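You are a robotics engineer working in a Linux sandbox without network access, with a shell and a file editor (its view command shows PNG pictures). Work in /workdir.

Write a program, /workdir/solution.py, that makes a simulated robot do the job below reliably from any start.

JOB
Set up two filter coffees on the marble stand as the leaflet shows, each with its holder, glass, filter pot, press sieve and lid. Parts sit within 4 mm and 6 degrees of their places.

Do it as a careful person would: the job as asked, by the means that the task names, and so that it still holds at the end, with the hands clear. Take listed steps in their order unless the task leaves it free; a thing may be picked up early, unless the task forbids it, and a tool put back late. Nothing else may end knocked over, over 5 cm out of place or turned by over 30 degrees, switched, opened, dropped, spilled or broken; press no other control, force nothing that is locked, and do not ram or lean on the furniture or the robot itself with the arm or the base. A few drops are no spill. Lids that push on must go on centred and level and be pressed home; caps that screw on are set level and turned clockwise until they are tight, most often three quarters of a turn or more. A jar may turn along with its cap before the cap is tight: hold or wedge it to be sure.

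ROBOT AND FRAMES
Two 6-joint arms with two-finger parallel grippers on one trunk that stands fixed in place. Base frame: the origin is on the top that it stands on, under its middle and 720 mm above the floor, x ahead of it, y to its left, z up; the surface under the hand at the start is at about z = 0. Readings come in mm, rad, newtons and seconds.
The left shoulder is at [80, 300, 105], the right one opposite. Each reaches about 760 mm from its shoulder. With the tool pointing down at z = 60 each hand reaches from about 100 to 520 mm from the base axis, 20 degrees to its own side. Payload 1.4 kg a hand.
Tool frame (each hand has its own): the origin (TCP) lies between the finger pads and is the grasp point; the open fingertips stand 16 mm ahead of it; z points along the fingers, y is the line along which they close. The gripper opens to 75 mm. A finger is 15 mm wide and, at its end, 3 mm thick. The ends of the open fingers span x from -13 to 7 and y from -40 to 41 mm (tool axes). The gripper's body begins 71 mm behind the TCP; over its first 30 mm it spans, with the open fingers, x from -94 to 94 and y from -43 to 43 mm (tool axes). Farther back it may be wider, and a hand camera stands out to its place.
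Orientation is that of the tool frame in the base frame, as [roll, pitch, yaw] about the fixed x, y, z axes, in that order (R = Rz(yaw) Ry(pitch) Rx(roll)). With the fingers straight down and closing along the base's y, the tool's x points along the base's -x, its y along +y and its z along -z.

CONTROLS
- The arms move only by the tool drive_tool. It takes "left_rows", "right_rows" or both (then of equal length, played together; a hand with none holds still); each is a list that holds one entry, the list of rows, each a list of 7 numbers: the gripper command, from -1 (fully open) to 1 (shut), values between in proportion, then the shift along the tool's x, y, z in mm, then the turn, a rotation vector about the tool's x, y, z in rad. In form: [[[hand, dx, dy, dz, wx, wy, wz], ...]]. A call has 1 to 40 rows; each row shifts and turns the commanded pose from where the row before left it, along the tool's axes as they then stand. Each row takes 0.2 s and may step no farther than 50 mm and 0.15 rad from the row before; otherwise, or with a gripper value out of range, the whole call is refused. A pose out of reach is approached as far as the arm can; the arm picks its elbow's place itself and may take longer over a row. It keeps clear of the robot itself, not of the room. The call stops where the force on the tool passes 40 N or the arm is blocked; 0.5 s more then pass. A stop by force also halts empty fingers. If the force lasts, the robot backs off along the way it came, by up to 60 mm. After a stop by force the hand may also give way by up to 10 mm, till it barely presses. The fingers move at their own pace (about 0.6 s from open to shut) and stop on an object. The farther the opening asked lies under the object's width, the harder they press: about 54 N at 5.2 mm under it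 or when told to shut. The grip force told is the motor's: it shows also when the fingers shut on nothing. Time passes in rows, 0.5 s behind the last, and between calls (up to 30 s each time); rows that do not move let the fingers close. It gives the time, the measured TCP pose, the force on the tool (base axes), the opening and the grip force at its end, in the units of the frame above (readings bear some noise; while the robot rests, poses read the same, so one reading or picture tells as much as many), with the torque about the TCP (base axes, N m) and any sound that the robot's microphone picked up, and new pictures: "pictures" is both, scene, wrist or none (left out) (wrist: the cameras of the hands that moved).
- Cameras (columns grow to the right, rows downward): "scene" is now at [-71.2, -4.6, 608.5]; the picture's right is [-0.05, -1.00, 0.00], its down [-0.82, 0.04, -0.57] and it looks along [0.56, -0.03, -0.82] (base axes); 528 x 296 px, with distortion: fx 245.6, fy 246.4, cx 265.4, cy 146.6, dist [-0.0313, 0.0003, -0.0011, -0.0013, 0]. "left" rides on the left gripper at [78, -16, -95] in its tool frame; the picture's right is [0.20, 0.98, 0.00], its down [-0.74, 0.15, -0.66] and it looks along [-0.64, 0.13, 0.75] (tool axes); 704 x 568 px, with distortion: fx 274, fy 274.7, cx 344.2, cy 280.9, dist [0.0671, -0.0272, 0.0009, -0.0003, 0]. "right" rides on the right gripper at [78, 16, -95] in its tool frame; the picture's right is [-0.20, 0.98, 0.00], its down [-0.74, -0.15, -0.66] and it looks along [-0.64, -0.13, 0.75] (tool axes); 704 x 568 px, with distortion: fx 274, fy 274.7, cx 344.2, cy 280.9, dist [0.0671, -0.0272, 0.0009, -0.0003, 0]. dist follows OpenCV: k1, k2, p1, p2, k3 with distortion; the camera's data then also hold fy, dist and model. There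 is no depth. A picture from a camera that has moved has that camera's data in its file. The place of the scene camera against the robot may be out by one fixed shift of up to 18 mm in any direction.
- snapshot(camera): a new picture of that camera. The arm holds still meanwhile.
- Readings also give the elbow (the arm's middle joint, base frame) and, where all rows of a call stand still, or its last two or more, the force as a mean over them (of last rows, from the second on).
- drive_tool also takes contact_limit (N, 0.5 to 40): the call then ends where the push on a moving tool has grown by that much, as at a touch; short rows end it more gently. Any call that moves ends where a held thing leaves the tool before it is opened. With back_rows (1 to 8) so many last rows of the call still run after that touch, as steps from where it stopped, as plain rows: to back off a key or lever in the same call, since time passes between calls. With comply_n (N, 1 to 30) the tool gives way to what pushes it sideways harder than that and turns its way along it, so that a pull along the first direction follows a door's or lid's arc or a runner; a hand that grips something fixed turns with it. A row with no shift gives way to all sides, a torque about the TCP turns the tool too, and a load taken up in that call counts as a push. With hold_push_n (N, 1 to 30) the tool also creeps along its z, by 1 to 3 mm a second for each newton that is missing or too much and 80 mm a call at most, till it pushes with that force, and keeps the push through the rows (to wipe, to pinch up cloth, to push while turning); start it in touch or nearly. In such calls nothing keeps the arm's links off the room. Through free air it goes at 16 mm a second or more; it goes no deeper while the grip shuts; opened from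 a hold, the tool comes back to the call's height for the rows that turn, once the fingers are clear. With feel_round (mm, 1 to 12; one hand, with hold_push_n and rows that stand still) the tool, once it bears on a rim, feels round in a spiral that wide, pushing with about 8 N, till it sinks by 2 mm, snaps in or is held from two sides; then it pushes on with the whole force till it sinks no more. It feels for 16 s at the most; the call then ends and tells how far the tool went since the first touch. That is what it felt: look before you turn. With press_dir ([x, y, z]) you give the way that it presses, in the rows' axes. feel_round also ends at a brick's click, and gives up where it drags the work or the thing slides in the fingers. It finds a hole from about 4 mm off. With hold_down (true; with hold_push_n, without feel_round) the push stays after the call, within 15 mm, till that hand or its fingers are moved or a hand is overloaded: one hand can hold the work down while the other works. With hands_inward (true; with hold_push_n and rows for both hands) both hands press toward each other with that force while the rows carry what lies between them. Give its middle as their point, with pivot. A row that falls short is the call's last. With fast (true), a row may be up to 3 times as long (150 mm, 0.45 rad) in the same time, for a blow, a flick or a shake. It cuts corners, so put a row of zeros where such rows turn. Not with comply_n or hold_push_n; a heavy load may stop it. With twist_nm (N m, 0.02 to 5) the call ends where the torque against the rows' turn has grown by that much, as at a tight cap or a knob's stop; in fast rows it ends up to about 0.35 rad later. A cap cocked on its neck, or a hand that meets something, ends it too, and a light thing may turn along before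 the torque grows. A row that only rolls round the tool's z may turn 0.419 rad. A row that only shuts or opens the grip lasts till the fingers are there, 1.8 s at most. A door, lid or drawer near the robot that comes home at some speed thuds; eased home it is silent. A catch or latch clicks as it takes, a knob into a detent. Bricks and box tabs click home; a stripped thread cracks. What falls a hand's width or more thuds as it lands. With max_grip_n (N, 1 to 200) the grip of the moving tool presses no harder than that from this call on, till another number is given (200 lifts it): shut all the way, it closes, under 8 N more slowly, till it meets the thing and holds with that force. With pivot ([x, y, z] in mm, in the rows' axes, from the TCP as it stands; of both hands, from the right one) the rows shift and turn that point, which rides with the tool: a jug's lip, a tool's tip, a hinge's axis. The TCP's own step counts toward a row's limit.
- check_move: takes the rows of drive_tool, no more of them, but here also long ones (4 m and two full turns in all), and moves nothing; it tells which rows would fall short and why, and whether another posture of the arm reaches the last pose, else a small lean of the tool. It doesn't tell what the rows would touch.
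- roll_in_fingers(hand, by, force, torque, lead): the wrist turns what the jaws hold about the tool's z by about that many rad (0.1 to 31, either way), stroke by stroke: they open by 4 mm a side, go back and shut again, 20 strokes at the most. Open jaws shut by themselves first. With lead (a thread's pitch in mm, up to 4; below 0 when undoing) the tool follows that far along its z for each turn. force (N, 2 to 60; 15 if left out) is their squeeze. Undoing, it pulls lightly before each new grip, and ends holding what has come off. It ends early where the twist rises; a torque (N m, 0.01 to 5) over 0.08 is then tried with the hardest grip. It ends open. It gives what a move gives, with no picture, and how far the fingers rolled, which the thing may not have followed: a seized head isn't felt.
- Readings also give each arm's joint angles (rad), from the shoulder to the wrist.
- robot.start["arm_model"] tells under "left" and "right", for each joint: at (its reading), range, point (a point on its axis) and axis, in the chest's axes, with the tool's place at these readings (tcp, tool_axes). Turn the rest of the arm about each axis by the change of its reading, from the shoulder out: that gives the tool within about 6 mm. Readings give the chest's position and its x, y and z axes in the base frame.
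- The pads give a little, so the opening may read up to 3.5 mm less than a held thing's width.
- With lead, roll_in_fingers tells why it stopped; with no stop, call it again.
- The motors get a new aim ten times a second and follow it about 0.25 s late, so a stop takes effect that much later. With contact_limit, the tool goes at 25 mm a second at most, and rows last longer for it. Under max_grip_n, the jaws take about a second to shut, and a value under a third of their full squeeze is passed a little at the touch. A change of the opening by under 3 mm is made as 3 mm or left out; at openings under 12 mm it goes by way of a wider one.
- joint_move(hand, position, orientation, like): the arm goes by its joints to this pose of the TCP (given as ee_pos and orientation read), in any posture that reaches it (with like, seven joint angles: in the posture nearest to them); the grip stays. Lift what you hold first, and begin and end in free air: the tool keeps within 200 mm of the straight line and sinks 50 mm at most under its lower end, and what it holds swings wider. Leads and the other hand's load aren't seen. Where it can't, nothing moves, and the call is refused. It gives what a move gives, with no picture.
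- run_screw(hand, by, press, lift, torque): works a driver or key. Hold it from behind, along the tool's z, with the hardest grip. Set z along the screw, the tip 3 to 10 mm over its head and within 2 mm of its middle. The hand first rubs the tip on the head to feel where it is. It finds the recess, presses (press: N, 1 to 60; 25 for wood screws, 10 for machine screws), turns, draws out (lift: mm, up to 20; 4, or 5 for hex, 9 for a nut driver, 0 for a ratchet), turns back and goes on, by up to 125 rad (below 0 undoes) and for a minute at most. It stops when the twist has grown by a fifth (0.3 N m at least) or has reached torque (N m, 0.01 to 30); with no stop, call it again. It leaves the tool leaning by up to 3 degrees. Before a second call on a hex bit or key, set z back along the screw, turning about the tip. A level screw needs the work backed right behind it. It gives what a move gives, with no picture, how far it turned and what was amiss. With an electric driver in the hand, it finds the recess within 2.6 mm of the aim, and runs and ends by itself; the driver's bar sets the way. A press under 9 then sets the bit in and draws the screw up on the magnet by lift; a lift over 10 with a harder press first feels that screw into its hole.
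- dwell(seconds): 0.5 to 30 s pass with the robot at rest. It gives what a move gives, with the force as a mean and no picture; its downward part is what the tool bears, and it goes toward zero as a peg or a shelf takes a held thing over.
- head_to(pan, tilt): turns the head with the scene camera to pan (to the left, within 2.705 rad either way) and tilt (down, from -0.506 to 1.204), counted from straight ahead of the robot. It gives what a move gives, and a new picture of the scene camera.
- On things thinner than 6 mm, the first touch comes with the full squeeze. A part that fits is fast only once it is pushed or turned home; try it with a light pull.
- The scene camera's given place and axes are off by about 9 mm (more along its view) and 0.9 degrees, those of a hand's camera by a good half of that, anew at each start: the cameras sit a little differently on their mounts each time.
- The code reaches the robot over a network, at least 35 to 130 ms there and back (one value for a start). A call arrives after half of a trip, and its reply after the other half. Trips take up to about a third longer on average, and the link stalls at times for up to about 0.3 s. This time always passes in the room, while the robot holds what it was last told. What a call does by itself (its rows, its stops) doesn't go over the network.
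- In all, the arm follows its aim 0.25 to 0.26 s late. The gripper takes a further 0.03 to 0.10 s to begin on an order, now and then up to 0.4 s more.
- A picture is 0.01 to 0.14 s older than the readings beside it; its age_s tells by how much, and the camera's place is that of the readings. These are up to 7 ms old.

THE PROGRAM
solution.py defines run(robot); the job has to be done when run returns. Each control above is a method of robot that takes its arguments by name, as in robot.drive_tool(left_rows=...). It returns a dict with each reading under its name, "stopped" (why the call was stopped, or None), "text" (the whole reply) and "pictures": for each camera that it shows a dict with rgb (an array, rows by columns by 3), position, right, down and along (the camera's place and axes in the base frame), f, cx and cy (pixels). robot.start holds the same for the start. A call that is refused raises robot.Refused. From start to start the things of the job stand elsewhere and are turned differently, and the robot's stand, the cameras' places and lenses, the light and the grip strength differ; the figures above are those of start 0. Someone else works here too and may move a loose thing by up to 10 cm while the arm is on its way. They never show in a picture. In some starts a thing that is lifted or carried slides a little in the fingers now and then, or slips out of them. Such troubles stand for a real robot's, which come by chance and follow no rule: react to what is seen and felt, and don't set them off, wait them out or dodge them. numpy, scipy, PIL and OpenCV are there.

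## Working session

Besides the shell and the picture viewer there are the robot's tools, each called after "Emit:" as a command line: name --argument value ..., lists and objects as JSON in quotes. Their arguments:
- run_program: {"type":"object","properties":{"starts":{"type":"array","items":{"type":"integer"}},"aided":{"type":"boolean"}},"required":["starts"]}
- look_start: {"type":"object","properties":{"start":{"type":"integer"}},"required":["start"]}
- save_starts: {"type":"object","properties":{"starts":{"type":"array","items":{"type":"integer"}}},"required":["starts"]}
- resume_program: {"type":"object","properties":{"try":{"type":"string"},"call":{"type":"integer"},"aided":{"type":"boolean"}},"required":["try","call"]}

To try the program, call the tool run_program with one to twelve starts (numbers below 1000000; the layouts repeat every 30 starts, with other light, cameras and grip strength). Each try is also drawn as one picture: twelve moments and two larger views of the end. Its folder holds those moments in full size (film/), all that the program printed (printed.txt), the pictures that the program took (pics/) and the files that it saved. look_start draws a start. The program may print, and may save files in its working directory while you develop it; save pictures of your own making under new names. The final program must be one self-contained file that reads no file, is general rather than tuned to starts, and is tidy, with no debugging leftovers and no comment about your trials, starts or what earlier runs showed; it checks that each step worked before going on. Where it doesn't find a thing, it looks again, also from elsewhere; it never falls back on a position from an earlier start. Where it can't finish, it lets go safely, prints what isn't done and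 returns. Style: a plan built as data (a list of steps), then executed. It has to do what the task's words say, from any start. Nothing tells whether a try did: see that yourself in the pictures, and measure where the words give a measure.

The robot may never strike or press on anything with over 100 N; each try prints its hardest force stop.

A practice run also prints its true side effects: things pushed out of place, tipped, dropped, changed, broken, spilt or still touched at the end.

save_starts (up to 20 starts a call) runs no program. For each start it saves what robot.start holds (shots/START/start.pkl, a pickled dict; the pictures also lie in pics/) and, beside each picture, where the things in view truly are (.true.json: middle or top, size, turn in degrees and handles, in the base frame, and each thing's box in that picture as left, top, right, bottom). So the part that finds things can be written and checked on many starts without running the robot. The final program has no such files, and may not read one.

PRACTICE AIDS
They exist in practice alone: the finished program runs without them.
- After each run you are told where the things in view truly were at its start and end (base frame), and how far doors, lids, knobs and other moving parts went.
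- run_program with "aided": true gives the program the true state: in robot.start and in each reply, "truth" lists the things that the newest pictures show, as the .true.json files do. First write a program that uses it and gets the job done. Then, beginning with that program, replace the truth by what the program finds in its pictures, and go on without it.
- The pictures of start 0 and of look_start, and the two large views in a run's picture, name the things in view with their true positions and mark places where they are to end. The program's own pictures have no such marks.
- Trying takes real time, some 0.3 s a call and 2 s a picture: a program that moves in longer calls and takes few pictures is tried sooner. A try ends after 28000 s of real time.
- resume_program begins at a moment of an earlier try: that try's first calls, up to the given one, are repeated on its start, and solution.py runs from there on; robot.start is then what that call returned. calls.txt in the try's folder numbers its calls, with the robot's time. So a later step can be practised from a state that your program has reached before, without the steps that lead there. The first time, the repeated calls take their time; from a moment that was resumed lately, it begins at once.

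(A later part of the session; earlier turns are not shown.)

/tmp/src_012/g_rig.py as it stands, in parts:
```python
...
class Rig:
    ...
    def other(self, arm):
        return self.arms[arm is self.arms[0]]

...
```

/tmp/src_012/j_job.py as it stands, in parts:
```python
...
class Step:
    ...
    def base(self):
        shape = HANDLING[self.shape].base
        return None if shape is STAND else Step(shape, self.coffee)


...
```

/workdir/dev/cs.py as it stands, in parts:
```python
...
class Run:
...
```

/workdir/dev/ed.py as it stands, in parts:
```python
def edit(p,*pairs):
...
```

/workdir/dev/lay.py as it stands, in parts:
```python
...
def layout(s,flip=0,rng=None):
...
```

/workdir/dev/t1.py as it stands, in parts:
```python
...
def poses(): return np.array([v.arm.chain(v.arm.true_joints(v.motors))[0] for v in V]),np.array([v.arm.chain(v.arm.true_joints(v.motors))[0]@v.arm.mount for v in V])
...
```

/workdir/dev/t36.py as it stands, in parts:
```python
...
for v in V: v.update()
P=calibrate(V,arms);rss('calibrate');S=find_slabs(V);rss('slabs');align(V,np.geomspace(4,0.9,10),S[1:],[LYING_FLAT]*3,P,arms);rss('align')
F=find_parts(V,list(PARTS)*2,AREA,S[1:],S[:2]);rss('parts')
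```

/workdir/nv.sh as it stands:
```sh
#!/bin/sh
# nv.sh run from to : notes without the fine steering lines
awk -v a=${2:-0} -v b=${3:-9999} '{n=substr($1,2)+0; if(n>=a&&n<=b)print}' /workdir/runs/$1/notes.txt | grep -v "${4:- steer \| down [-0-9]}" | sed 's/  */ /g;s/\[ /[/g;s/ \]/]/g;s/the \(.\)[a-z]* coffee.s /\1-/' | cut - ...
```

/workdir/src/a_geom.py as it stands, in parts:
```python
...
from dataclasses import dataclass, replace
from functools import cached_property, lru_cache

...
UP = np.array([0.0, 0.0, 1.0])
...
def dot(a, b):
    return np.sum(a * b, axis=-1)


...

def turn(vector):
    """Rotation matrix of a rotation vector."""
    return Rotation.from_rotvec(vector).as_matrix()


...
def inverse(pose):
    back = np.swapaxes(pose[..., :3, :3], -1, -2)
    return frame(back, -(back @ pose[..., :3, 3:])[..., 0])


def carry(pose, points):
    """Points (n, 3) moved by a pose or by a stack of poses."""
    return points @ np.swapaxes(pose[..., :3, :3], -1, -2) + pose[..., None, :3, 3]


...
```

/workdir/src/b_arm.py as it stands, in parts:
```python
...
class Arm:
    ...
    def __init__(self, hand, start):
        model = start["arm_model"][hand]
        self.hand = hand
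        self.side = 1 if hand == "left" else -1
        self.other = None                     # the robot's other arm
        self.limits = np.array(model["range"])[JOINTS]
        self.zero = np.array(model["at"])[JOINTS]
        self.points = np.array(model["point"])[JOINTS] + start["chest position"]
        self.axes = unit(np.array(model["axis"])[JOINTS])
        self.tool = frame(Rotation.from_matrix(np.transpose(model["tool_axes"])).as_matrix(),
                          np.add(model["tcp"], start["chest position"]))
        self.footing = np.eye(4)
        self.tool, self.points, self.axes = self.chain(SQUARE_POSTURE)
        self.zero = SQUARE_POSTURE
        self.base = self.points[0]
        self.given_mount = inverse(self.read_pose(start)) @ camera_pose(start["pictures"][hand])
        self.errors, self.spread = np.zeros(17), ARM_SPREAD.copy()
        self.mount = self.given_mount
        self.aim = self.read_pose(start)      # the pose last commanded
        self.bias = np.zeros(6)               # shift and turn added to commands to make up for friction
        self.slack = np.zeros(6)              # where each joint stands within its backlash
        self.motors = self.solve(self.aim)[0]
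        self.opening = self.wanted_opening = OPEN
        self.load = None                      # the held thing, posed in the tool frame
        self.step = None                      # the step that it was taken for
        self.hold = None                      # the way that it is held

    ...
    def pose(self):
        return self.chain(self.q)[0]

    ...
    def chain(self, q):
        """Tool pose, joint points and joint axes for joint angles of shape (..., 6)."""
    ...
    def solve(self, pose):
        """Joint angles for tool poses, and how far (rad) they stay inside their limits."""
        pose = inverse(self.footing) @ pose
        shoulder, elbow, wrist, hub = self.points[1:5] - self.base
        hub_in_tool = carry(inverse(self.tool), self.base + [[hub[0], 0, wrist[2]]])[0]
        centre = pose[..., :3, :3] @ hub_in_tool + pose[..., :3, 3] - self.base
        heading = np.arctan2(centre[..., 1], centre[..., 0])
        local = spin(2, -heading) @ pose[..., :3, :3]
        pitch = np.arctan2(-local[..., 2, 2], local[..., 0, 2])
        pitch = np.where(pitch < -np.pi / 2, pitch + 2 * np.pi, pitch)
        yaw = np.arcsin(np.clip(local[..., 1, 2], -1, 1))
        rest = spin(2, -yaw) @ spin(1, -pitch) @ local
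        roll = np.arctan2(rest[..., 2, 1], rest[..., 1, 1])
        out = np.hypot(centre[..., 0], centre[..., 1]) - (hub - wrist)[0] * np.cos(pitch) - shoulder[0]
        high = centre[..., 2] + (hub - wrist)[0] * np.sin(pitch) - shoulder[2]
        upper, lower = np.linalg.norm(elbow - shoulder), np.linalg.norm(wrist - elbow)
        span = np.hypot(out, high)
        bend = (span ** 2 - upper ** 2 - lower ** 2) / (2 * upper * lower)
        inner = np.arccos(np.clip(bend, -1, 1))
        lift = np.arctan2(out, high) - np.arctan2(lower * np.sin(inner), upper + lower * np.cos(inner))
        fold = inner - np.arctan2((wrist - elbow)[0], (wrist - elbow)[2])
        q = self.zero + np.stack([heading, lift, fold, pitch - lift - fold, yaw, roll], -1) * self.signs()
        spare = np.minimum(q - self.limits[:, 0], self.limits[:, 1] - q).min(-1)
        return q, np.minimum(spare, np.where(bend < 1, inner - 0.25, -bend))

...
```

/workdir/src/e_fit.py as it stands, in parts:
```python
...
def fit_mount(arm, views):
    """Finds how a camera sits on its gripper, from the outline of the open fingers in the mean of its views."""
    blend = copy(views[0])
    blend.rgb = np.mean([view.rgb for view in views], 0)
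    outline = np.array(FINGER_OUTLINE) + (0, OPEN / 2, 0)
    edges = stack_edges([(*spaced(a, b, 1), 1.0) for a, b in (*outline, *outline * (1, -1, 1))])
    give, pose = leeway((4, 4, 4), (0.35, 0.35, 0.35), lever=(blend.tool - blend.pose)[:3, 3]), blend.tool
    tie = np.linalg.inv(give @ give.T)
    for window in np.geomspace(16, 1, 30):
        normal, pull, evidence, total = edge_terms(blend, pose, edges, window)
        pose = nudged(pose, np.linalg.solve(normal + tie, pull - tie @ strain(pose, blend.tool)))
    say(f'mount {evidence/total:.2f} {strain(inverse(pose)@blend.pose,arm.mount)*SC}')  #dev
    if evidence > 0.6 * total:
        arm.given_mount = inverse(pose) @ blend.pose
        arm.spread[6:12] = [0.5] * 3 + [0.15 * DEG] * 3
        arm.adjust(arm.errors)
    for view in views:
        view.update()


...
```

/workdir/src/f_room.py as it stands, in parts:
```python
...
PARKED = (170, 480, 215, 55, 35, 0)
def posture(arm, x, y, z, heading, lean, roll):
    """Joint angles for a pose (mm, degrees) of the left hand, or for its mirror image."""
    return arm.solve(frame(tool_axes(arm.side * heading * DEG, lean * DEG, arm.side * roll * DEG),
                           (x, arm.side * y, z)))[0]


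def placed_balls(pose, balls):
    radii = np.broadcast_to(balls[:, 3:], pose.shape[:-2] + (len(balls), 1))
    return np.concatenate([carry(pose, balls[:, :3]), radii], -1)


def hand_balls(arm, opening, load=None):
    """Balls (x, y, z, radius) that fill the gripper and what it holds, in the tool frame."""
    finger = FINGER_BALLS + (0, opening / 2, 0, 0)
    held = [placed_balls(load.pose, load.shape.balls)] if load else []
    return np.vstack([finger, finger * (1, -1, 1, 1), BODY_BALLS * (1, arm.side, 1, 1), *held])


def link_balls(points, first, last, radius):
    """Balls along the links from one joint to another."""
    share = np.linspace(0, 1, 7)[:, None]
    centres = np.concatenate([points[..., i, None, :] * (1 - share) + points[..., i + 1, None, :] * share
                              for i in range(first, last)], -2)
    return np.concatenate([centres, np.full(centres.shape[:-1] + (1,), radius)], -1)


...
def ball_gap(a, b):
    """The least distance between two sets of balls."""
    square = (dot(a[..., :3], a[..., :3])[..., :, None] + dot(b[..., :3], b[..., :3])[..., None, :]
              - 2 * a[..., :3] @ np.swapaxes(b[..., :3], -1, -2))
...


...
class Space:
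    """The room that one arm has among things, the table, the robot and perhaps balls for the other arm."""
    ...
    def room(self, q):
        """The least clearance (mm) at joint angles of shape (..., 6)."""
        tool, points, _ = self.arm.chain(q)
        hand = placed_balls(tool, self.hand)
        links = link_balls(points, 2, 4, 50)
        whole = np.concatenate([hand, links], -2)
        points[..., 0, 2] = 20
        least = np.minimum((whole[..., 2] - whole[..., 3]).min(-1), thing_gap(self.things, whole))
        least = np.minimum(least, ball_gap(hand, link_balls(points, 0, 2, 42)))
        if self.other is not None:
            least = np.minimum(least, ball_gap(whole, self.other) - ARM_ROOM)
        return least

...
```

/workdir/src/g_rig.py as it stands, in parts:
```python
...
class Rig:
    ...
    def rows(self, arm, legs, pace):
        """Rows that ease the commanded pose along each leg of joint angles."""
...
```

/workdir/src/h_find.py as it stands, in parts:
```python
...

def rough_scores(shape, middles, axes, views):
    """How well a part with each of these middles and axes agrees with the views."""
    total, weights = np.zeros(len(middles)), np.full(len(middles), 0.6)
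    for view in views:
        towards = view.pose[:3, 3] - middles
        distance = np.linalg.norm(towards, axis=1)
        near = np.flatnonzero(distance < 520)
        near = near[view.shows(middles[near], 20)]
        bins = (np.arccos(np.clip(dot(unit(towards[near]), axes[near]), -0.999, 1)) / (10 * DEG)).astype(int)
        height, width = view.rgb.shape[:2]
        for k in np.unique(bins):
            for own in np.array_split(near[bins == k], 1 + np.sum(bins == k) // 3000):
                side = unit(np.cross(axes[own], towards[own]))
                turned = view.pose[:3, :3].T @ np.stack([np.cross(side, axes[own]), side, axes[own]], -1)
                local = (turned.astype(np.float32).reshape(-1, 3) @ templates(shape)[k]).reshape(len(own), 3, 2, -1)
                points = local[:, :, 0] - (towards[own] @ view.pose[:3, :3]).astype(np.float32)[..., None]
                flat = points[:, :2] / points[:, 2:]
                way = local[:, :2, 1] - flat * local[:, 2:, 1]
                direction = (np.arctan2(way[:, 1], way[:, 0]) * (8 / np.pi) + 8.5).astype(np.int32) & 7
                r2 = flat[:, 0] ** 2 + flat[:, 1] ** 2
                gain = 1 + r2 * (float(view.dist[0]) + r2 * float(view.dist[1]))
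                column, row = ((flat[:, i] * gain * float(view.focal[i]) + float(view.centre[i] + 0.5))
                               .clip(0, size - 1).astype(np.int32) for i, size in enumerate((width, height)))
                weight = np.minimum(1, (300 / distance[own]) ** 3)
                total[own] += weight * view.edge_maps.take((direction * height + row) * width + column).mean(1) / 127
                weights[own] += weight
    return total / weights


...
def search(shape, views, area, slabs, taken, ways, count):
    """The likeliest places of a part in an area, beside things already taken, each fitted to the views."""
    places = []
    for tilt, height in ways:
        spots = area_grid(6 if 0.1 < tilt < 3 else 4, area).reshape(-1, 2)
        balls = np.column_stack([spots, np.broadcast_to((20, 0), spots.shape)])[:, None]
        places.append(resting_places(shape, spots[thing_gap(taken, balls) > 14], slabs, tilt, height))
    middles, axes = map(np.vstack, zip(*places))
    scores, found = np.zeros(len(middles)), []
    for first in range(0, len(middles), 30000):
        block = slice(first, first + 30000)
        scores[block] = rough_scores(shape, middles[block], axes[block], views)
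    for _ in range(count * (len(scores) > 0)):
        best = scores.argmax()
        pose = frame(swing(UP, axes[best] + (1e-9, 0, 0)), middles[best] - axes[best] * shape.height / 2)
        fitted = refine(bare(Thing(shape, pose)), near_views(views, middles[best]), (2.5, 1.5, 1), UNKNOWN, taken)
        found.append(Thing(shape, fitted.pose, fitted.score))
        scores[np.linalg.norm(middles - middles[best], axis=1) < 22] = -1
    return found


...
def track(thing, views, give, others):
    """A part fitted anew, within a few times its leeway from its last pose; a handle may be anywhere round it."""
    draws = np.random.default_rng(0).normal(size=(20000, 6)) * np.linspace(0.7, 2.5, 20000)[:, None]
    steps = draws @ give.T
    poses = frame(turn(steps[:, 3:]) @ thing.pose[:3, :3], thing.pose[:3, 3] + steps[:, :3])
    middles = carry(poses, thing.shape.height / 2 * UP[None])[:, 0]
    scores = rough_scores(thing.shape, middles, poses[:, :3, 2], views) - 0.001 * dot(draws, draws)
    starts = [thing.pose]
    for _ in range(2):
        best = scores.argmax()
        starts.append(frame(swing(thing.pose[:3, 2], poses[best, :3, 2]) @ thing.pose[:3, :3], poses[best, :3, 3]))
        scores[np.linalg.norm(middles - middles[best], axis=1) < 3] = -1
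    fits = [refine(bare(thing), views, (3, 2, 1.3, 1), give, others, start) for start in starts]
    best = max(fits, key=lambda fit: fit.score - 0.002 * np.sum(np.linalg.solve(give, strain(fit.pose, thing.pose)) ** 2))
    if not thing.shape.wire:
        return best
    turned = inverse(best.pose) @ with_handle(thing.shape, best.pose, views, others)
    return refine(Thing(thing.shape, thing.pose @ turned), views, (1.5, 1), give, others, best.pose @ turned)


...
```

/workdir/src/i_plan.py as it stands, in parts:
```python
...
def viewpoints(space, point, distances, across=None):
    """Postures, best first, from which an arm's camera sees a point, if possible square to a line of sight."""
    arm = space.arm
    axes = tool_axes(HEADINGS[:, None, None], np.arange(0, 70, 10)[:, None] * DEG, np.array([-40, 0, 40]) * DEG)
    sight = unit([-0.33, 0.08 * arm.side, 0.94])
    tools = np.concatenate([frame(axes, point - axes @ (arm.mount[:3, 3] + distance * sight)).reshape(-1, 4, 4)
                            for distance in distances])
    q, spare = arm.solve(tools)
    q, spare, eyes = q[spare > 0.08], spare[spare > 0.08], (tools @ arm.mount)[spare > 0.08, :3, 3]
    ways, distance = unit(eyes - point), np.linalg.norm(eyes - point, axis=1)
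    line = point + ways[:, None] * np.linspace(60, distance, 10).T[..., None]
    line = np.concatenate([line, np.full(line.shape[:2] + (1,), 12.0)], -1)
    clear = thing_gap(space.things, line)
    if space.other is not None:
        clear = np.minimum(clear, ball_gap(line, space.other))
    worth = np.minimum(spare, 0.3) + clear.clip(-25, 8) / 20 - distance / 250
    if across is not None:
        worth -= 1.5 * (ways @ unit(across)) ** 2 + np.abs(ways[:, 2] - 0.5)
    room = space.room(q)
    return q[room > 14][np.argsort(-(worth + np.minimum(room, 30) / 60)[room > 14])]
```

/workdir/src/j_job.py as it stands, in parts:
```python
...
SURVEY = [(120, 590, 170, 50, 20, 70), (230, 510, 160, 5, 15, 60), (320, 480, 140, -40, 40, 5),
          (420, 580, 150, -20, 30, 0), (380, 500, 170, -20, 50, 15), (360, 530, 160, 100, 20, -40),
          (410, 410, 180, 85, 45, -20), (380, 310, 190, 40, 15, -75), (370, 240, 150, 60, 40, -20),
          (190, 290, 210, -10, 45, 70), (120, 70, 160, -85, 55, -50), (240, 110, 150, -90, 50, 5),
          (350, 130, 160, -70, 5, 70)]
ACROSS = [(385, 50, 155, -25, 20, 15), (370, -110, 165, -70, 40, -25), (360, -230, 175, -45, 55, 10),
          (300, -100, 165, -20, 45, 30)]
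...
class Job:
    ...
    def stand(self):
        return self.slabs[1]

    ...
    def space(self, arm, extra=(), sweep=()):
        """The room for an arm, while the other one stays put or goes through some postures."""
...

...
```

```bash
cd /workdir && ./nv.sh 014_start0 84 109 | tail -22; OMP_NUM_THREADS=1 python - <<'E'
exec(open('/workdir/dev/cs.py').read())
R=Run('014_start0')
for i in (100,103,104,105,106,107,108,109,110,111,120):
    d=R.L[i];rows=d['call'][1].get('right_rows');print(i,rows and len(rows[0]),'q',R.state[i][1][0],d['right_joint angles'],d['right_ee_pos'],'| L',d['left_ee_pos'],d['stopped'],{k:v for k,v in d.items() if 'reach' in k})
print(R.L[109]['text'][:1500])
print(R.arms[1].limits)
R=Run('014_start29')
for i,d in enumerate(R.L):
    if any('reach' in k for k in d): print(i,[k for k in d['call'][1] if 'rows' in k],R.state[i][0][0],R.state[i][1][0],{k:v for k,v in d.items() if 'reach' in k})
E
```

```text
[86] fit | glass 0.66 [-0.7 0.6 0.1] | stand 0.79 [0.4 0.5 0.] | holder 0.74 [-0.3 0.1 0.]
[86] gauge 0.66 slid [0.8 -0.36 -0.43 0. 0.3 0.01]
[89] fit | glass 0.68 [0.2 0.2 -0.1] | stand 0.79 [-0.1 0.2 0.] | holder 0.74 [-0. 0.3 0.]
[89] gauge 0.68 slid [0.13 0.28 0.07 -0.01 0.06 -0.]
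[104] lowered to -0.1
[107] fit | glass 0.67 [-1.3 0.2 -0.] | stand 0.72 [-0.1 0. 0.] | holder 0.75 [-0.2 0.1 0.]
[107] placed 0.35 [-1.69 0.3 0.19 0.46 -0.07 120.05] below [0.32]
[107] r-glass try 1
[107] plan 0.92 right lean 20 tilt 0 direct
[108] !! the right arm finds no free way
[108] r-glass try 2
[108] plan 0.86 right lean 20 tilt 0 direct
[109] !! a move was cut short: out of reach
[109] r-glass try 3
[109] plan 0.75 right lean 30 tilt 0 direct
100 None q [-1.49 -0.75  2.02  2.65  0.96 -2.33] [1.613, -1.075, 0.0, 1.986, 1.442, 2.157, 0.777] [123.0, -211.9, 244.0] | L [216.0, -133.7, 81.6] None {}
103 None q [-1.52 -0.75  2.02  2.66  0.98 -2.36] [1.613, -1.075, 0.0, 1.986, 1.442, 2.159, 0.777] [122.9, -211.9, 244.0] | L [217.3, -133.8, 76.0] None {}
104 None q [-1.52 -0.75  2.02  2.66  0.98 -2.36] [1.613, -1.075, 0.0, 1.986, 1.442, 2.159, 0.777] [122.9, -211.9, 244.0] | L [215.7, -133.5, 76.3] None {}
105 None q [-1.52 -0.75  2.02  2.66  0.98 -2.36] [1.613, -1.075, 0.0, 1.986, 1.442, 2.159, 0.777] [122.9, -211.9, 244.0] | L [216.4, -134.7, 77.6] None {}
106 None q [-1.52 -0.75  2.02  2.66  0.98 -2.36] [1.613, -1.075, 0.0, 1.986, 1.442, 2.159, 0.777] [122.9, -211.9, 244.0] | L [208.3, -122.8, 127.9] None {}
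107 1 q [-1.53 -0.75  2.02  2.66  0.98 -2.36] [1.613, -1.075, 0.0, 1.986, 1.442, 2.159, 0.777] [122.9, -212.0, 243.9] | L [208.8, -122.6, 127.7] None {}
108 None q [-1.58 -0.75  2.03  2.68  1.02 -2.41] [1.614, -1.073, 0.0, 1.986, 1.443, 2.159, 0.777] [122.9, -212.0, 243.9] | L [181.3, 487.2, 224.8] None {}
109 35 q [-1.73 -0.72  1.99  2.6   1.12 -2.42] [1.422, -1.072, 0.0, 1.95, 1.545, 2.03, 0.733] [116.9, -238.3, 234.8] | L [181.0, 487.3, 224.5] None {'right hand out of reach, approached as far as the arm can': 'row 3 (row 3: joint 4 at its end (1 is at the shoulder); short by 7.0 mm and 0.035 rad)'}
110 30 q [-1.91 -0.7   1.99  2.61  1.24 -2.56] [1.246, -1.087, 0.0, 1.95, 1.527, 1.906, 0.597] [112.1, -243.6, 233.4] | L [180.9, 487.3, 224.4] None {'right hand out of reach, approached as far as the arm can': 'row 2 (row 2: joint 4 at its end (1 is at the shoulder); short by 10.0 mm and 0.035 rad)'}
111 28 q [-1.94 -0.69  1.99  2.61  1.27 -2.58] [1.203, -1.1, 0.0, 1.95, 1.525, 1.876, 0.564] [110.6, -245.7, 233.3] | L [180.9, 487.3, 224.4] None {'right hand out of reach, approached as far as the arm can': 'row 1 (row 1: joint 4 at its end (1 is at the shoulder); short by 6.0 mm and 0.017 rad)'}
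120 36 q [-2.32 -0.7   2.    2.59  1.55 -2.81] [0.827, -1.108, 0.0, 1.962, 1.527, 1.588, 0.337] [95.2, -244.6, 226.4] | L [180.5, 487.1, 223.3] None {'right hand out of reach, approached as far as the arm can': 'row 1 (row 1: joint 4 at its end (1 is at the shoulder); short by 10.0 mm and 0.052 rad)'}
time_s: 308.5
left_ee_pos: [181.0, 487.3, 224.5]
left_orientation: [-3.131, 0.658, -2.152]
left_ft_force: [1.1, -0.6, 0.5]
left_moment: [0.07, -0.01, -0.02]
left_grip_width: 75.0
left_gripper_force: 0.1
left_joint angles: [-1.011, -0.543, 0.0, 1.902, 1.124, 1.548, -0.017]
left_elbow: [-2.1, 201.1, 330.9]
right_ee_pos: [116.9, -238.3, 234.8]
right_orientation: [2.862, 0.792, -2.746]
right_ft_force: [0.9, -0.4, -3.7]
right_moment: [0.05, -0.05, 0.01]
right_grip_width: 75.0
right_gripper_force: 0.1
right_joint angles: [1.422, -1.072, 0.0, 1.95, 1.545, 2.03, 0.733]
right_elbow: [29.0, -508.9, 230.9]
right hand out of reach, approached as far as the arm can: row 3 (row 3: joint 4 at its end (1 is at the shoulder); short by 7.0 mm and 0.035 rad)
right joints allow a turn about the tool's z of: [0.0, 0.0]
chest position: [0.2, 0.1, 105.1]
chest axes: [[1.0, 0.0, 0.0], [0.0, 1.0, 0.0], [0.0, 0.0, 1.0]]
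head pan, tilt: [-0.052, 0.97]
[[-2.58  3.02]
 [-1.54  2.06]
 [ 0.03  3.05]
 [-1.54  1.54]
 [ 0.03  3.11]
 [-2.06  2.06]]
30 ['left_rows'] [-1.03 -0.51  2.55  1.    1.42  0.39] [-1.02 -0.55  1.91  1.16  1.55 -0.06] {'left hand out of reach, approached as far as the arm can': "row 1 (row 1: the arm would meet the robot's body; short by 4.0 mm and 0.0 rad)"}
35 ['left_rows'] [-1.29 -0.17  2.44  1.14  1.25  0.38] [-1.02 -0.55  1.91  1.16  1.55 -0.06] {'left hand out of reach, approached as far as the arm can': "row 5 (row 5: the arm would meet the robot's body; short by 4.0 mm and 0.0 rad)"}
41 ['left_rows'] [-0.91 -0.73  2.61  0.99  1.49  0.33] [-1.02 -0.55  1.91  1.16  1.55 -0.06] {'left hand out of reach, approached as far as the arm can': "row 1 (row 1: the arm would meet the robot's body; short by 4.0 mm and 0.0 rad)"}
```

```bash
cd /workdir && ./nv.sh 014_start29 26 46 | grep -v "found\|fit"; OMP_NUM_THREADS=1 python - <<'E'
exec(open('/workdir/dev/cs.py').read())
R=Run('014_start29');a=R.arms[0]
for i in (29,30,31,34,35,36,40,41,42):
    d=R.L[i];q=R.state[i][0][0];tool,pts,_=a.chain(q);hand=placed_balls(tool,hand_balls(a,R.state[i][0][2]))
    P=pts.copy();P[0,2]=20;L=link_balls(P,0,2,42);D=np.linalg.norm(hand[:,None,:3]-L[None,:,:3],axis=-1)-hand[:,None,3]-42;k=np.unravel_index(D.argmin(),D.shape)
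    c=pts[4]-a.base
    print(i,len(d['call'][1].get('left_rows',[[]])[0]),q,d['left_ee_pos'],R.state[i][0][2],'self %.0f'%D.min(),hand_balls(a,75)[k[0]],L[k[1]],'hub r %.0f'%np.hypot(*c[:2]),'links %.0f'%ball_gap(link_balls(pts,3,4,40),link_balls(P,0,1,42)))
print(a.points)
# nearest self gaps that the robot accepted in all runs
import os
best=[]
for n in sorted(os.listdir('runs')):
    if not n.startswith(('013','014')): continue
    R=Run(n)
    for k,a in enumerate(R.arms):
        q=np.array([s[k][0] for s in R.state]);tool,pts,_=a.chain(q);hand=placed_balls(tool,hand_balls(a,75));pts[:,0,2]=20
        g=ball_gap(hand,link_balls(pts,0,2,42));r=np.hypot(*(pts[:,4]-a.base)[:,:2].T);print(n,k,'self %.0f at %d'%(g.min(),g.argmin()),'hub %.0f'%r.min(),end=' | ' if k==0 else '\n')
    del R
E
```

```text
[26] sight holder 0.78 moved [0.16 -0.19 -0.16] tilt 11.9
[27] sight holder 0.76 moved [-0.11 0.3 -0.41] tilt 11.5
[30] !! a move was cut short: out of reach
[31] l-holder try 2
[31] plan 0.43 left lean -20 tilt 12 direct
[32] sight holder 0.83 moved [0.25 -1.64 -0.] tilt 12.0
[33] sight holder 0.84 moved [-0.23 0.23 0.03] tilt 11.6
[35] !! a move was cut short: out of reach
[36] l-holder try 3
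[36] plan 0.36 left lean 10 tilt 12 direct
[37] sight holder 0.78 moved [0.09 -0.21 -0.29] tilt 11.4
[38] sight holder 0.78 moved [-0.15 0.8 -0.29] tilt 11.3
[41] !! a move was cut short: out of reach
[42] l-holder try 4
[42] plan 0.27 left lean -30 tilt 11 direct
[43] sight holder 0.87 moved [-0.39 -0.86 0.19] tilt 10.9
[44] sight holder 0.83 moved [0.19 0.32 0.32] tilt 10.9
29 7 [-1.03 -0.51  2.55  1.    1.41  0.39] [157.6, 379.8, 39.1] 75.0 self 16 [  92.  -19. -111.   25.] [ 59.27 298.68 143.39  42.  ] hub r 183 links 111
30 2 [-1.03 -0.51  2.55  1.    1.42  0.39] [157.6, 379.8, 39.1] 75.0 self 16 [  92.  -19. -111.   25.] [ 59.28 298.71 143.41  42.  ] hub r 183 links 111
31 10 [-1.08 -0.55  2.42  1.19  1.41  0.34] [148.0, 379.2, 76.8] 75.0 self 18 [  92.  -19. -111.   25.] [ 47.61 276.78 179.84  42.  ] hub r 178 links 129
34 2 [-1.32 -0.17  2.38  1.22  1.25  0.34] [149.7, 384.6, 61.7] 75.0 self 27 [  3.   56.5 -57.    5. ] [ 64.96 319.39 105.    42.  ] hub r 225 links 138
35 7 [-1.29 -0.17  2.44  1.14  1.25  0.38] [154.4, 379.4, 46.9] 75.0 self 24 [  3.   56.5 -57.    5. ] [ 65.58 319.22 105.    42.  ] hub r 220 links 129
36 11 [-1.35 -0.18  2.3   1.32  1.26  0.32] [146.6, 391.8, 82.6] 75.0 self 31 [  1.   44.  -23.    6.5] [ 64.37 319.53 105.    42.  ] hub r 230 links 151
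40 7 [-0.91 -0.73  2.61  0.99  1.49  0.33] [155.8, 377.4, 43.3] 75.0 self 3 [  92.  -19. -111.   25.] [ 54.38 292.69 137.9   42.  ] hub r 154 links 97
41 2 [-0.91 -0.73  2.61  0.99  1.49  0.33] [155.8, 377.4, 43.3] 75.0 self 3 [  92.  -19. -111.   25.] [ 54.38 292.69 137.9   42.  ] hub r 154 links 97
42 19 [-0.97 -0.79  2.33  1.34  1.48  0.28] [137.4, 363.8, 116.7] 75.0 self 11 [  92.  -19. -111.   25.] [ 35.98 265.17 167.16  42.  ] hub r 133 links 141
[[ 60.   300.    64.1 ]
 [ 80.01 299.95 105.  ]
 [ 79.96 299.97 369.06]
 [325.02 299.97 429.06]
 [399.02 300.   468.51]
 [434.32 299.99 428.99]]
013_start0 0 self 50 at 10 hub 70 | 013_start0 1 self 46 at 10 hub 72
013_start19 0 self 15 at 49 hub 71 | 013_start19 1 self 12 at 95 hub 70
013_start2 0 self 49 at 10 hub 71 | 013_start2 1 self 49 at 10 hub 73
013_start3 0 self 30 at 311 hub 72 | 013_start3 1 self 39 at 136 hub 70
013_start5 0 self 19 at 22 hub 70 | 013_start5 1 self 16 at 45 hub 54
013_start6 0 self 36 at 29 hub 71 | 013_start6 1 self 46 at 15 hub 72
013_start7 0 self 16 at 16 hub 71 | 013_start7 1 self 51 at 10 hub 72
013_start9 0 self 51 at 10 hub 71 | 013_start9 1 self 33 at 51 hub 51
014_start0 0 self 52 at 11 hub 71 | 014_start0 1 self -40 at 110 hub 30
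014_start19 0 self 49 at 11 hub 71 | 014_start19 1 self 53 at 11 hub 71
014_start2 0 self 39 at 73 hub 73 | 014_start2 1 self 49 at 11 hub 72
014_start29 0 self 2 at 39 hub 71 | 014_start29 1 self 49 at 11 hub 72
014_start5 0 self 18 at 33 hub 71 | 014_start5 1 self 17 at 55 hub 71
014_start6 0 self 46 at 11 hub 72 | 014_start6 1 self 50 at 11 hub 71
014_start7 0 self 17 at 27 hub 71 | 014_start7 1 self 29 at 165 hub 71
014_start9 0 self 49 at 11 hub 71 | 014_start9 1 self 22 at 58 hub 70
```

```bash
cd /workdir && OMP_NUM_THREADS=1 python - <<'E'
exec(open('/workdir/dev/cs.py').read())
def gaps(a,q,op):
    tool,pts,_=a.chain(q);hand=placed_balls(tool,hand_balls(a,op));pts[...,0,2]=20
    ax=np.column_stack([np.tile(a.base[:2],(8,1)),np.linspace(0,60,8),np.zeros(8)])
    return ball_gap(hand,link_balls(pts,0,1,42)),ball_gap(hand,ax)
R=Run('014_start29');a=R.arms[0]
for i in range(27,56):
    print(i,R.state[i][0][0],R.L[i]['left_ee_pos'],R.state[i][0][2],np.array(gaps(a,R.state[i][0][0],R.state[i][0][2])),any('reach' in k for k in R.L[i]))
import os
for n in sorted(os.listdir('runs')):
    if not n.startswith(('013','014')): continue
    R=Run(n)
    for k,a in enumerate(R.arms):
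        q=np.array([s[k][0] for s in R.state]);g=gaps(a,q,75)
        if g[0].min()<45: print(n,k,g[0].min(),g[1].min())
E
```

```text
27 [-1.05 -0.58  2.45  1.16  1.42  0.35] [150.3, 376.3, 70.3] 75.0 [20.94 90.34] False
28 [-1.04 -0.56  2.48  1.13  1.42  0.36] [152.0, 376.9, 62.9] 75.0 [21.24 89.89] False
29 [-1.03 -0.51  2.55  1.    1.41  0.39] [157.6, 379.8, 39.1] 75.0 [21.63 90.04] False
30 [-1.03 -0.51  2.55  1.    1.42  0.39] [157.6, 379.8, 39.1] 75.0 [21.78 90.09] True
31 [-1.08 -0.55  2.42  1.19  1.41  0.34] [148.0, 379.2, 76.8] 75.0 [24.26 92.09] False
32 [-1.38 -0.18  2.22  1.39  1.27  0.29] [140.7, 398.0, 99.3] 75.0 [32.99 94.5 ] False
33 [-1.34 -0.18  2.36  1.25  1.25  0.33] [148.3, 386.3, 67.8] 75.0 [27.97 86.51] False
34 [-1.32 -0.17  2.38  1.22  1.25  0.34] [149.7, 384.6, 61.7] 75.0 [26.57 85.9 ] False
35 [-1.29 -0.17  2.44  1.14  1.25  0.38] [154.4, 379.4, 46.9] 75.0 [23.9  84.35] True
36 [-1.35 -0.18  2.3   1.32  1.26  0.32] [146.6, 391.8, 82.6] 75.0 [30.71 90.07] False
37 [-0.95 -0.8   2.4   1.27  1.48  0.31] [141.6, 365.4, 101.0] 75.0 [15.78 89.13] False
38 [-0.93 -0.77  2.52  1.12  1.48  0.33] [150.1, 372.6, 68.0] 75.0 [17.72 89.78] False
39 [-0.92 -0.76  2.55  1.08  1.48  0.33] [151.5, 374.0, 60.8] 75.0 [14.31 86.79] False
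40 [-0.91 -0.73  2.61  0.99  1.49  0.33] [155.8, 377.4, 43.3] 75.0 [ 5.71 74.13] False
41 [-0.91 -0.73  2.61  0.99  1.49  0.33] [155.8, 377.4, 43.3] 75.0 [ 5.71 74.13] True
42 [-0.97 -0.79  2.33  1.34  1.48  0.28] [137.4, 363.8, 116.7] 75.0 [17.85 91.75] False
43 [-1.09  0.09  2.03  1.47  1.36  0.04] [158.4, 409.7, 96.4] 75.0 [ 66.55 127.  ] False
44 [-1.05  0.08  2.17  1.33  1.36  0.08] [157.5, 392.6, 66.9] 75.0 [ 58.75 110.62] False
45 [-1.06  0.08  2.2   1.31  1.35  0.08] [157.2, 389.8, 60.9] 75.0 [ 57.27 107.59] False
46 [-1.03  0.09  2.28  1.21  1.34  0.11] [157.7, 379.4, 40.4] 75.0 [43.72 99.34] False
47 [-1.03  0.09  2.3   1.19  1.34  0.11] [157.5, 377.4, 36.6] 75.0 [40.35 97.61] False
48 [-1.03  0.09  2.3   1.19  1.33  0.11] [158.4, 377.2, 36.1] 58.6 [ 40.15 100.57] False
49 [-1.02  0.03  2.24  1.3   1.33  0.12] [159.6, 376.4, 62.2] 58.6 [ 50.23 100.81] False
50 [ 0.68  0.06  2.01  1.35  1.99 -1.06] [281.5, 252.5, 107.9] 58.6 [124.2  195.29] False
51 [ 1.16  0.21  2.02  0.99  2.06 -1.5 ] [282.5, 83.4, 62.9] 58.6 [181.87 241.92] False
52 [ 1.16  0.21  2.01  0.99  2.06 -1.5 ] [282.6, 83.4, 63.0] 58.6 [181.9  241.96] False
53 [ 1.16  0.21  2.01  0.99  2.06 -1.5 ] [282.6, 83.4, 63.0] 58.6 [181.9  241.96] False
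54 [ 1.16  0.23  2.03  0.96  2.08 -1.48] [283.3, 83.7, 55.5] 58.6 [184.33 242.72] False
55 [ 1.17  0.22  2.06  0.93  2.08 -1.48] [281.8, 85.6, 50.6] 58.6 [182.54 240.1 ] False
013_start19 0 14.896026646426236 83.79434732269192
013_start19 1 11.6170253770902 74.41610763441366
013_start3 0 30.061549156014465 95.12751577560338
013_start5 0 19.17494844580655 86.16482217378245
013_start5 1 15.865486714257301 80.51844130918445
013_start6 0 36.44703182721341 112.04398298124218
013_start7 0 16.1844476377235 87.85066359330568
013_start9 1 33.448581583137624 100.08367974755923
014_start2 0 39.38969618737913 101.29946801360288
014_start29 0 5.707098475050358 74.12799055957021
014_start5 0 18.3503515161092 84.86349342610332
014_start5 1 17.1940945181733 84.30090854939564
014_start7 0 17.20769214126973 88.88750848627924
014_start7 1 28.96288781440677 89.17719037830929
014_start9 1 21.63848321894328 86.5552300121971
```

```bash
cd /workdir && python - <<'E'
exec(open('dev/ed.py').read())
edit('src/a_geom.py',
('''def turn(vector):''','''def in_blocks(function, size, *arrays):
    """A function of the rows of some arrays, worked out a block at a time to spare memory."""
    return np.concatenate([function(*(array[first:first + size] for array in arrays))
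                           for first in range(0, max(len(arrays[0]), 1), size)])


def turn(vector):'''),
("from functools import cached_property, lru_cache","from functools import cached_property, lru_cache, partial"))
edit('src/h_find.py',
('''    scores, found = np.zeros(len(middles)), []
    for first in range(0, len(middles), 30000):
        block = slice(first, first + 30000)
        scores[block] = rough_scores(shape, middles[block], axes[block], views)
''','''    scores, found = in_blocks(partial(rough_scores, shape, views), 30000, middles, axes), []
'''),
("def rough_scores(shape, middles, axes, views):","def rough_scores(shape, views, middles, axes):"),
("rough_scores(thing.shape, middles, poses[:, :3, 2], views)","rough_scores(thing.shape, views, middles, poses[:, :3, 2])"))
edit('src/e_fit.py',("np.mean([view.rgb for view in views], 0)","sum(view.rgb / len(views) for view in views)"))
edit('src/f_room.py',
('''        tool, points, _ = self.arm.chain(q)
        hand = placed_balls(tool, self.hand)
''','''        return in_blocks(self.clearance, 40, q.reshape(-1, 6)).reshape(q.shape[:-1])

    def clearance(self, q):
        tool, points, axes = self.arm.chain(q)
        hand = placed_balls(tool, self.hand)
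'''),
('''        points[..., 0, 2] = 20
''','''        points[:, 0, 2] = 20
'''),
('''        least = np.minimum(least, ball_gap(hand, link_balls(points, 0, 2, 42)))
''','''        least = np.minimum(least, ball_gap(hand, link_balls(points, 0, 2, 42)))
        least = np.minimum(least, dot(carry(tool, self.arm.hub)[:, 0] - self.arm.base, np.cross(axes[:, 1], UP)) - 25)
'''))
edit('src/b_arm.py',
('''        self.base = self.points[0]
''','''        self.base = self.points[0]
        self.hub = carry(inverse(self.tool), np.array([[self.points[4, 0], self.base[1], self.points[3, 2]]]))
'''),
('''        """Joint angles for tool poses, and how far (rad) they stay inside their limits."""''',
'''        """Joint angles for tool poses, and how far (rad) they stay from their limits and from singular postures."""'''),
('''        hub_in_tool = carry(inverse(self.tool), self.base + [[hub[0], 0, wrist[2]]])[0]
        centre = pose[..., :3, :3] @ hub_in_tool + pose[..., :3, 3] - self.base
        heading = np.arctan2(centre[..., 1], centre[..., 0])
''','''        centre = carry(pose, self.hub)[..., 0, :] - self.base
        radius, heading = np.hypot(centre[..., 0], centre[..., 1]), np.arctan2(centre[..., 1], centre[..., 0])
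'''),
("out = np.hypot(centre[..., 0], centre[..., 1]) - (hub","out = radius - (hub"),
("return q, np.minimum(spare, np.where(bend < 1, inner - 0.25, -bend))","return q, np.min([spare, np.where(bend < 1, inner - 0.25, -bend), (radius - 42) / 150], 0)"))
edit('src/i_plan.py',("ball_gap(line, space.other))","in_blocks(partial(ball_gap, b=space.other), 200, line))"))
edit('dev/t36.py',("np.geomspace(4,0.9,10)","np.geomspace(5,0.9,14)"))
E
export OMP_NUM_THREADS=1; python dev/t36.py 014_start9 & python - <<'E'
exec(open('/workdir/dev/lay.py').read())
import resource
J=layout(0);a=J.arms[0];print(a.axes,a.hub)
for p in SURVEY+ACROSS+[PARKED]:
    q=posture(a,*p);print(p,'%.2f'%a.solve(a.chain(q)[0])[1],'%.0f'%Space(a,[]).room(q))
t=time.time();V=viewpoints(J.space(a,sweep=[a.other.q]*2),J.stand.middle+50*UP,(170,200,240,300,380),np.array([1,0,0]));print(len(V),time.time()-t,resource.getrusage(0).ru_maxrss>>10)
E
wait
```

```text
[[ 0.  0. -1.]
 [-0.  1.  0.]
 [-0.  1. -0.]
 [-0.  1.  0.]
 [-0. -0.  1.]
 [-1. -0.  0.]] [[ -44.01    0.04 -166.32]]
(120, 590, 170, 50, 20, 70) 0.38 99
(230, 510, 160, 5, 15, 60) 0.26 99
(320, 480, 140, -40, 40, 5) 0.23 99
(420, 580, 150, -20, 30, 0) 0.20 99
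(380, 500, 170, -20, 50, 15) 0.65 99
(360, 530, 160, 100, 20, -40) 0.21 99
(410, 410, 180, 85, 45, -20) 0.22 99
(380, 310, 190, 40, 15, -75) 0.15 99
(370, 240, 150, 60, 40, -20) 0.26 99
(190, 290, 210, -10, 45, 70) -0.02 11
(120, 70, 160, -85, 55, -50) 0.59 45
(240, 110, 150, -90, 50, 5) 0.66 95
(350, 130, 160, -70, 5, 70) 0.14 99
(385, 50, 155, -25, 20, 15) 0.35 99
(370, -110, 165, -70, 40, -25) 0.61 99
(360, -230, 175, -45, 55, 10) 0.37 72
(300, -100, 165, -20, 45, 30) 0.69 54
(170, 480, 215, 55, 35, 0) 0.38 55
577 0.21738767623901367 117
import 88 88 0s
views 210 141 1s
mount 0.98 [ 0.33 -0.23 -0.36 -0.19 -0.1   0.03]
mount 0.98 [ 0.1   0.03 -0.19 -0.03 -0.03  0.03]
calibrate 264 187 20s
slabs 264 189 25s
align 349 349 31s
parts 555 494 60s
```

```bash
cd /workdir && sed -i 's/(190, 290, 210, -10, 45, 70)/(220, 290, 210, -10, 45, 70)/' src/j_job.py && ./nv.sh 014_start5 60 560 | grep -v "sight\| fit \|gripped" | cut -c1-130 | head -120
```

```text
[65] gauge 0.74 slid [-0.33 0.16 -0.27 -0.19 -2.34 -0.15]
[68] gauge 0.75 slid [0.71 -0.13 -0.43 -0.04 0.11 0.02]
[78] lowered to 0.9
[81] placed 0.31 [0.11 -0.11 -0.75 0.19 1.87 -0.1] below []
[81] l-glass try 1
[81] plan 0.28 left lean 130 tilt 87 stopover [225.29 539.67 23.94] [0.87 -0.49 0.07]
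[96] gauge 0.50 slid [0.1 0.01 -0.24 0.02 -1.23 -0.07]
[96] gauge 0.51 slid [0.28 0.53 -0.35 0.59 -1.57 2.11]
[102] lowered to 2.7
[107] l-glass try 2
[107] plan 0.52 left lean 60 tilt 86 direct
[119] gauge 0.25 slid [6.35 -0.62 -7.7 1.22 11.47 0.89]
[119] gauge 0.27 slid [1.47 -1.15 0.19 2.5 6.76 1.3]
[123] gauge 0.20 slid [-0.17 -0.43 0.41 -0.15 -0.71 0.1]
[123] gauge 0.66 slid [-23.03 -6.45 55.11 11.43 -31.91 3.68]
[123] !! l-glass can't be put down as it is held
[125] l-glass try 3
[129] gauge 0.60 slid [10.57 0.28 -6.71 0.87 9.9 2.62]
[133] gauge 0.57 slid [0.48 0.44 -0.05 -0.02 -0.08 0.01]
[147] lowered to 0.8
[150] placed 0.28 [-0.63 -0.29 0.25 0.2 -0.55 -2.1] below [0.66]
[150] r-glass try 1
[150] plan 0.39 right lean 90 tilt 86 stopover [235.6 -451.56 23.94] [0.61 0.79 0.07]
[161] gauge 0.47 slid [-0.52 0.18 5.58 -0.33 -4.86 0.23]
[161] gauge 0.47 slid [-0.58 0.01 5.65 -0.28 -4.91 0.14]
[168] lowered to 0.1
[173] r-glass try 2
[173] plan 0.68 right lean 60 tilt 86 direct
[184] gauge 0.57 slid [2.13 0.85 -1.2 -0.1 0.52 0.16]
[188] gauge 0.55 slid [-0.09 -0.5 -0.12 0.02 -0.05 -0.04]
[201] lowered to 0.1
[204] placed 0.84 [2.4 2.88 0.08 0.56 -0.04 -60.04] below [0.27]
[204] !! r-glass is not exactly in its place
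[206] r-glass try 3
[206] plan 0.91 left lean 20 tilt 1 direct
[218] gauge 0.62 slid [-0.33 -0.29 0.22 -0.11 0.02 0.03]
[221] gauge 0.61 slid [0.51 0.33 0.07 0.03 0.14 -0.02]
[234] lowered to 0.0
[237] placed 0.15 [0.14 0.71 0.53 0.64 0.06 -10.32] below [0.3]
[237] l-pot try 1
[237] plan 0.93 left lean 30 tilt 1 direct
[248] gauge 0.66 slid [0.29 0.4 -1.31 0.07 -0.07 -0.04]
[251] gauge 0.67 slid [0.12 -0.21 0.3 0.09 0.08 -0.06]
[259] lowered to 0.7
[262] placed 0.22 [0.21 -0.78 0.16 0.07 0.07 20.02] below [0.58, 0.32]
[262] r-pot try 1
[262] plan 0.90 right lean 40 tilt 17 direct
[273] gauge 0.64 slid [1.31 1.06 0.51 -0.25 1.66 0.24]
[276] gauge 0.64 slid [-0.37 0.21 0.46 -0.29 -0.34 0.22]
[287] lowered to 0.6
[290] placed 0.15 [-0.81 -0.14 0.27 -1.06 0.07 -119.74] below [0.19, 0.24]
[290] l-sieve try 1
[290] plan 0.40 left lean 20 tilt 1 direct
[302] gauge 0.59 slid [0.11 0.2 -2.21 0.08 -0.34 -0.02]
[302] gauge 0.58 slid [0.3 0.34 -2.33 0.19 -0.37 -0.05]
[305] gauge 0.65 slid [0.35 -0.08 1.13 -0.25 0.54 0.13]
[322] lowered to -0.7
[325] placed 0.39 [0.95 -1.58 -0.09 -1.02 -0.5 39.97] below [0.48, 0.42, 0.29]
[325] r-sieve try 1
[325] plan 0.30 right lean 30 tilt 1 direct
[337] gauge 0.70 slid [-0.36 0.63 -0.69 -0.1 -0.82 0.06]
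[341] gauge 0.73 slid [0.23 0.19 0.37 0.08 0.33 -0.06]
[359] lowered to 0.2
[362] placed 0.27 [-0.41 -0.88 0.1 0.68 -0.62 -90.51] below [0.18, 0.15, 0.11]
[362] l-lid try 1
[362] plan 0.82 left lean 30 tilt 1 direct
[375] gauge 0.56 slid [-0.82 0.32 -1.29 0. 0.42 -0.02]
[375] gauge 0.57 slid [-0.67 0.26 -1.37 0.04 0.47 -0.06]
[378] gauge 0.65 slid [0.23 0.21 0.22 -0.06 0.08 0.04]
[387] lowered to 0.0
[390] placed 0.66 [1.56 -1.96 -0.18 0.48 0.33 -39.36] below [0.33, 0.38, 0.5]
[390] r-lid try 1
[390] plan 0.82 left lean 40 tilt 17 direct
[401] gauge 0.65 slid [0.74 -0.07 0.23 0.12 0.25 -0.11]
[404] gauge 0.71 slid [-0.21 0.05 -0.04 -0.14 0.01 0.13]
[411] lowered to 0.4
[414] placed 0.20 [0.77 0.03 0.03 0.03 0.16 -30.8] below [0.21, 0.15, 0.15]
[420] placed 1.15 [-0.92 -1.07 -0.25 0.05 -0.11 -6.9] below []
[420] !! l-holder is not exactly in its place
[420] l-holder try 2
[420] plan 0.50 left lean 30 tilt 0 stopover [340. 420. 10.] [0. 0. 1.]
[432] gauge 0.64 slid [-0.16 -0.01 0.28 0.04 0.39 -0.04]
[439] lowered to 0.1
[442] l-holder try 3
[442] plan 0.25 left lean 20 tilt 0 stopover [300. 300. 10.] [0. 0. 1.]
[455] gauge 0.60 slid [1.87 0.29 4.67 -0.08 0.61 0.04]
[455] gauge 0.61 slid [1.87 0.26 4.91 -0.14 0.71 0.09]
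[462] lowered to -0.0
[465] l-holder try 4
[465] plan 0.57 left lean 30 tilt 0 stopover [180. -20. 0.] [0. 0. 1.]
[479] gauge 0.83 slid [-0.09 0.3 -0.29 0.24 -0.03 -0.12]
[486] lowered to 0.3
[489] l-holder try 5
[489] plan 0.55 left lean 20 tilt 0 stopover [240. 540. 0.] [0. 0. 1.]
[502] gauge 0.60 slid [-0.49 -1.14 -0.67 1.12 -1.64 0.]
[509] lowered to -1.1
[512] l-holder try 6
[512] plan 0.55 left lean 20 tilt 0 direct
[525] gauge 0.66 slid [-0.35 0.23 0.62 0.31 0.09 -0.34]
[528] gauge 0.69 slid [0.39 -0.1 0.36 0.36 0.34 -0.]
[536] lowered to -0.2
[539] placed 0.15 [0.61 -0.46 0.09 -0.27 -0.87 -0.14] below []
[539] l-glass try 4
[539] plan 0.89 left lean 20 tilt 0 direct
[551] gauge 0.52 slid [-14.82 0.49 18.11 0.01 -18.75 0.34]
[551] gauge 0.57 slid [-16. 0.98 21.52 0.18 -18.51 1.05]
[551] !! l-glass can't be put down as it is held
[552] l-glass try 5
[558] gauge 0.61 slid [4.08 -0.8 1.33 0.05 3.26 0.27]
```

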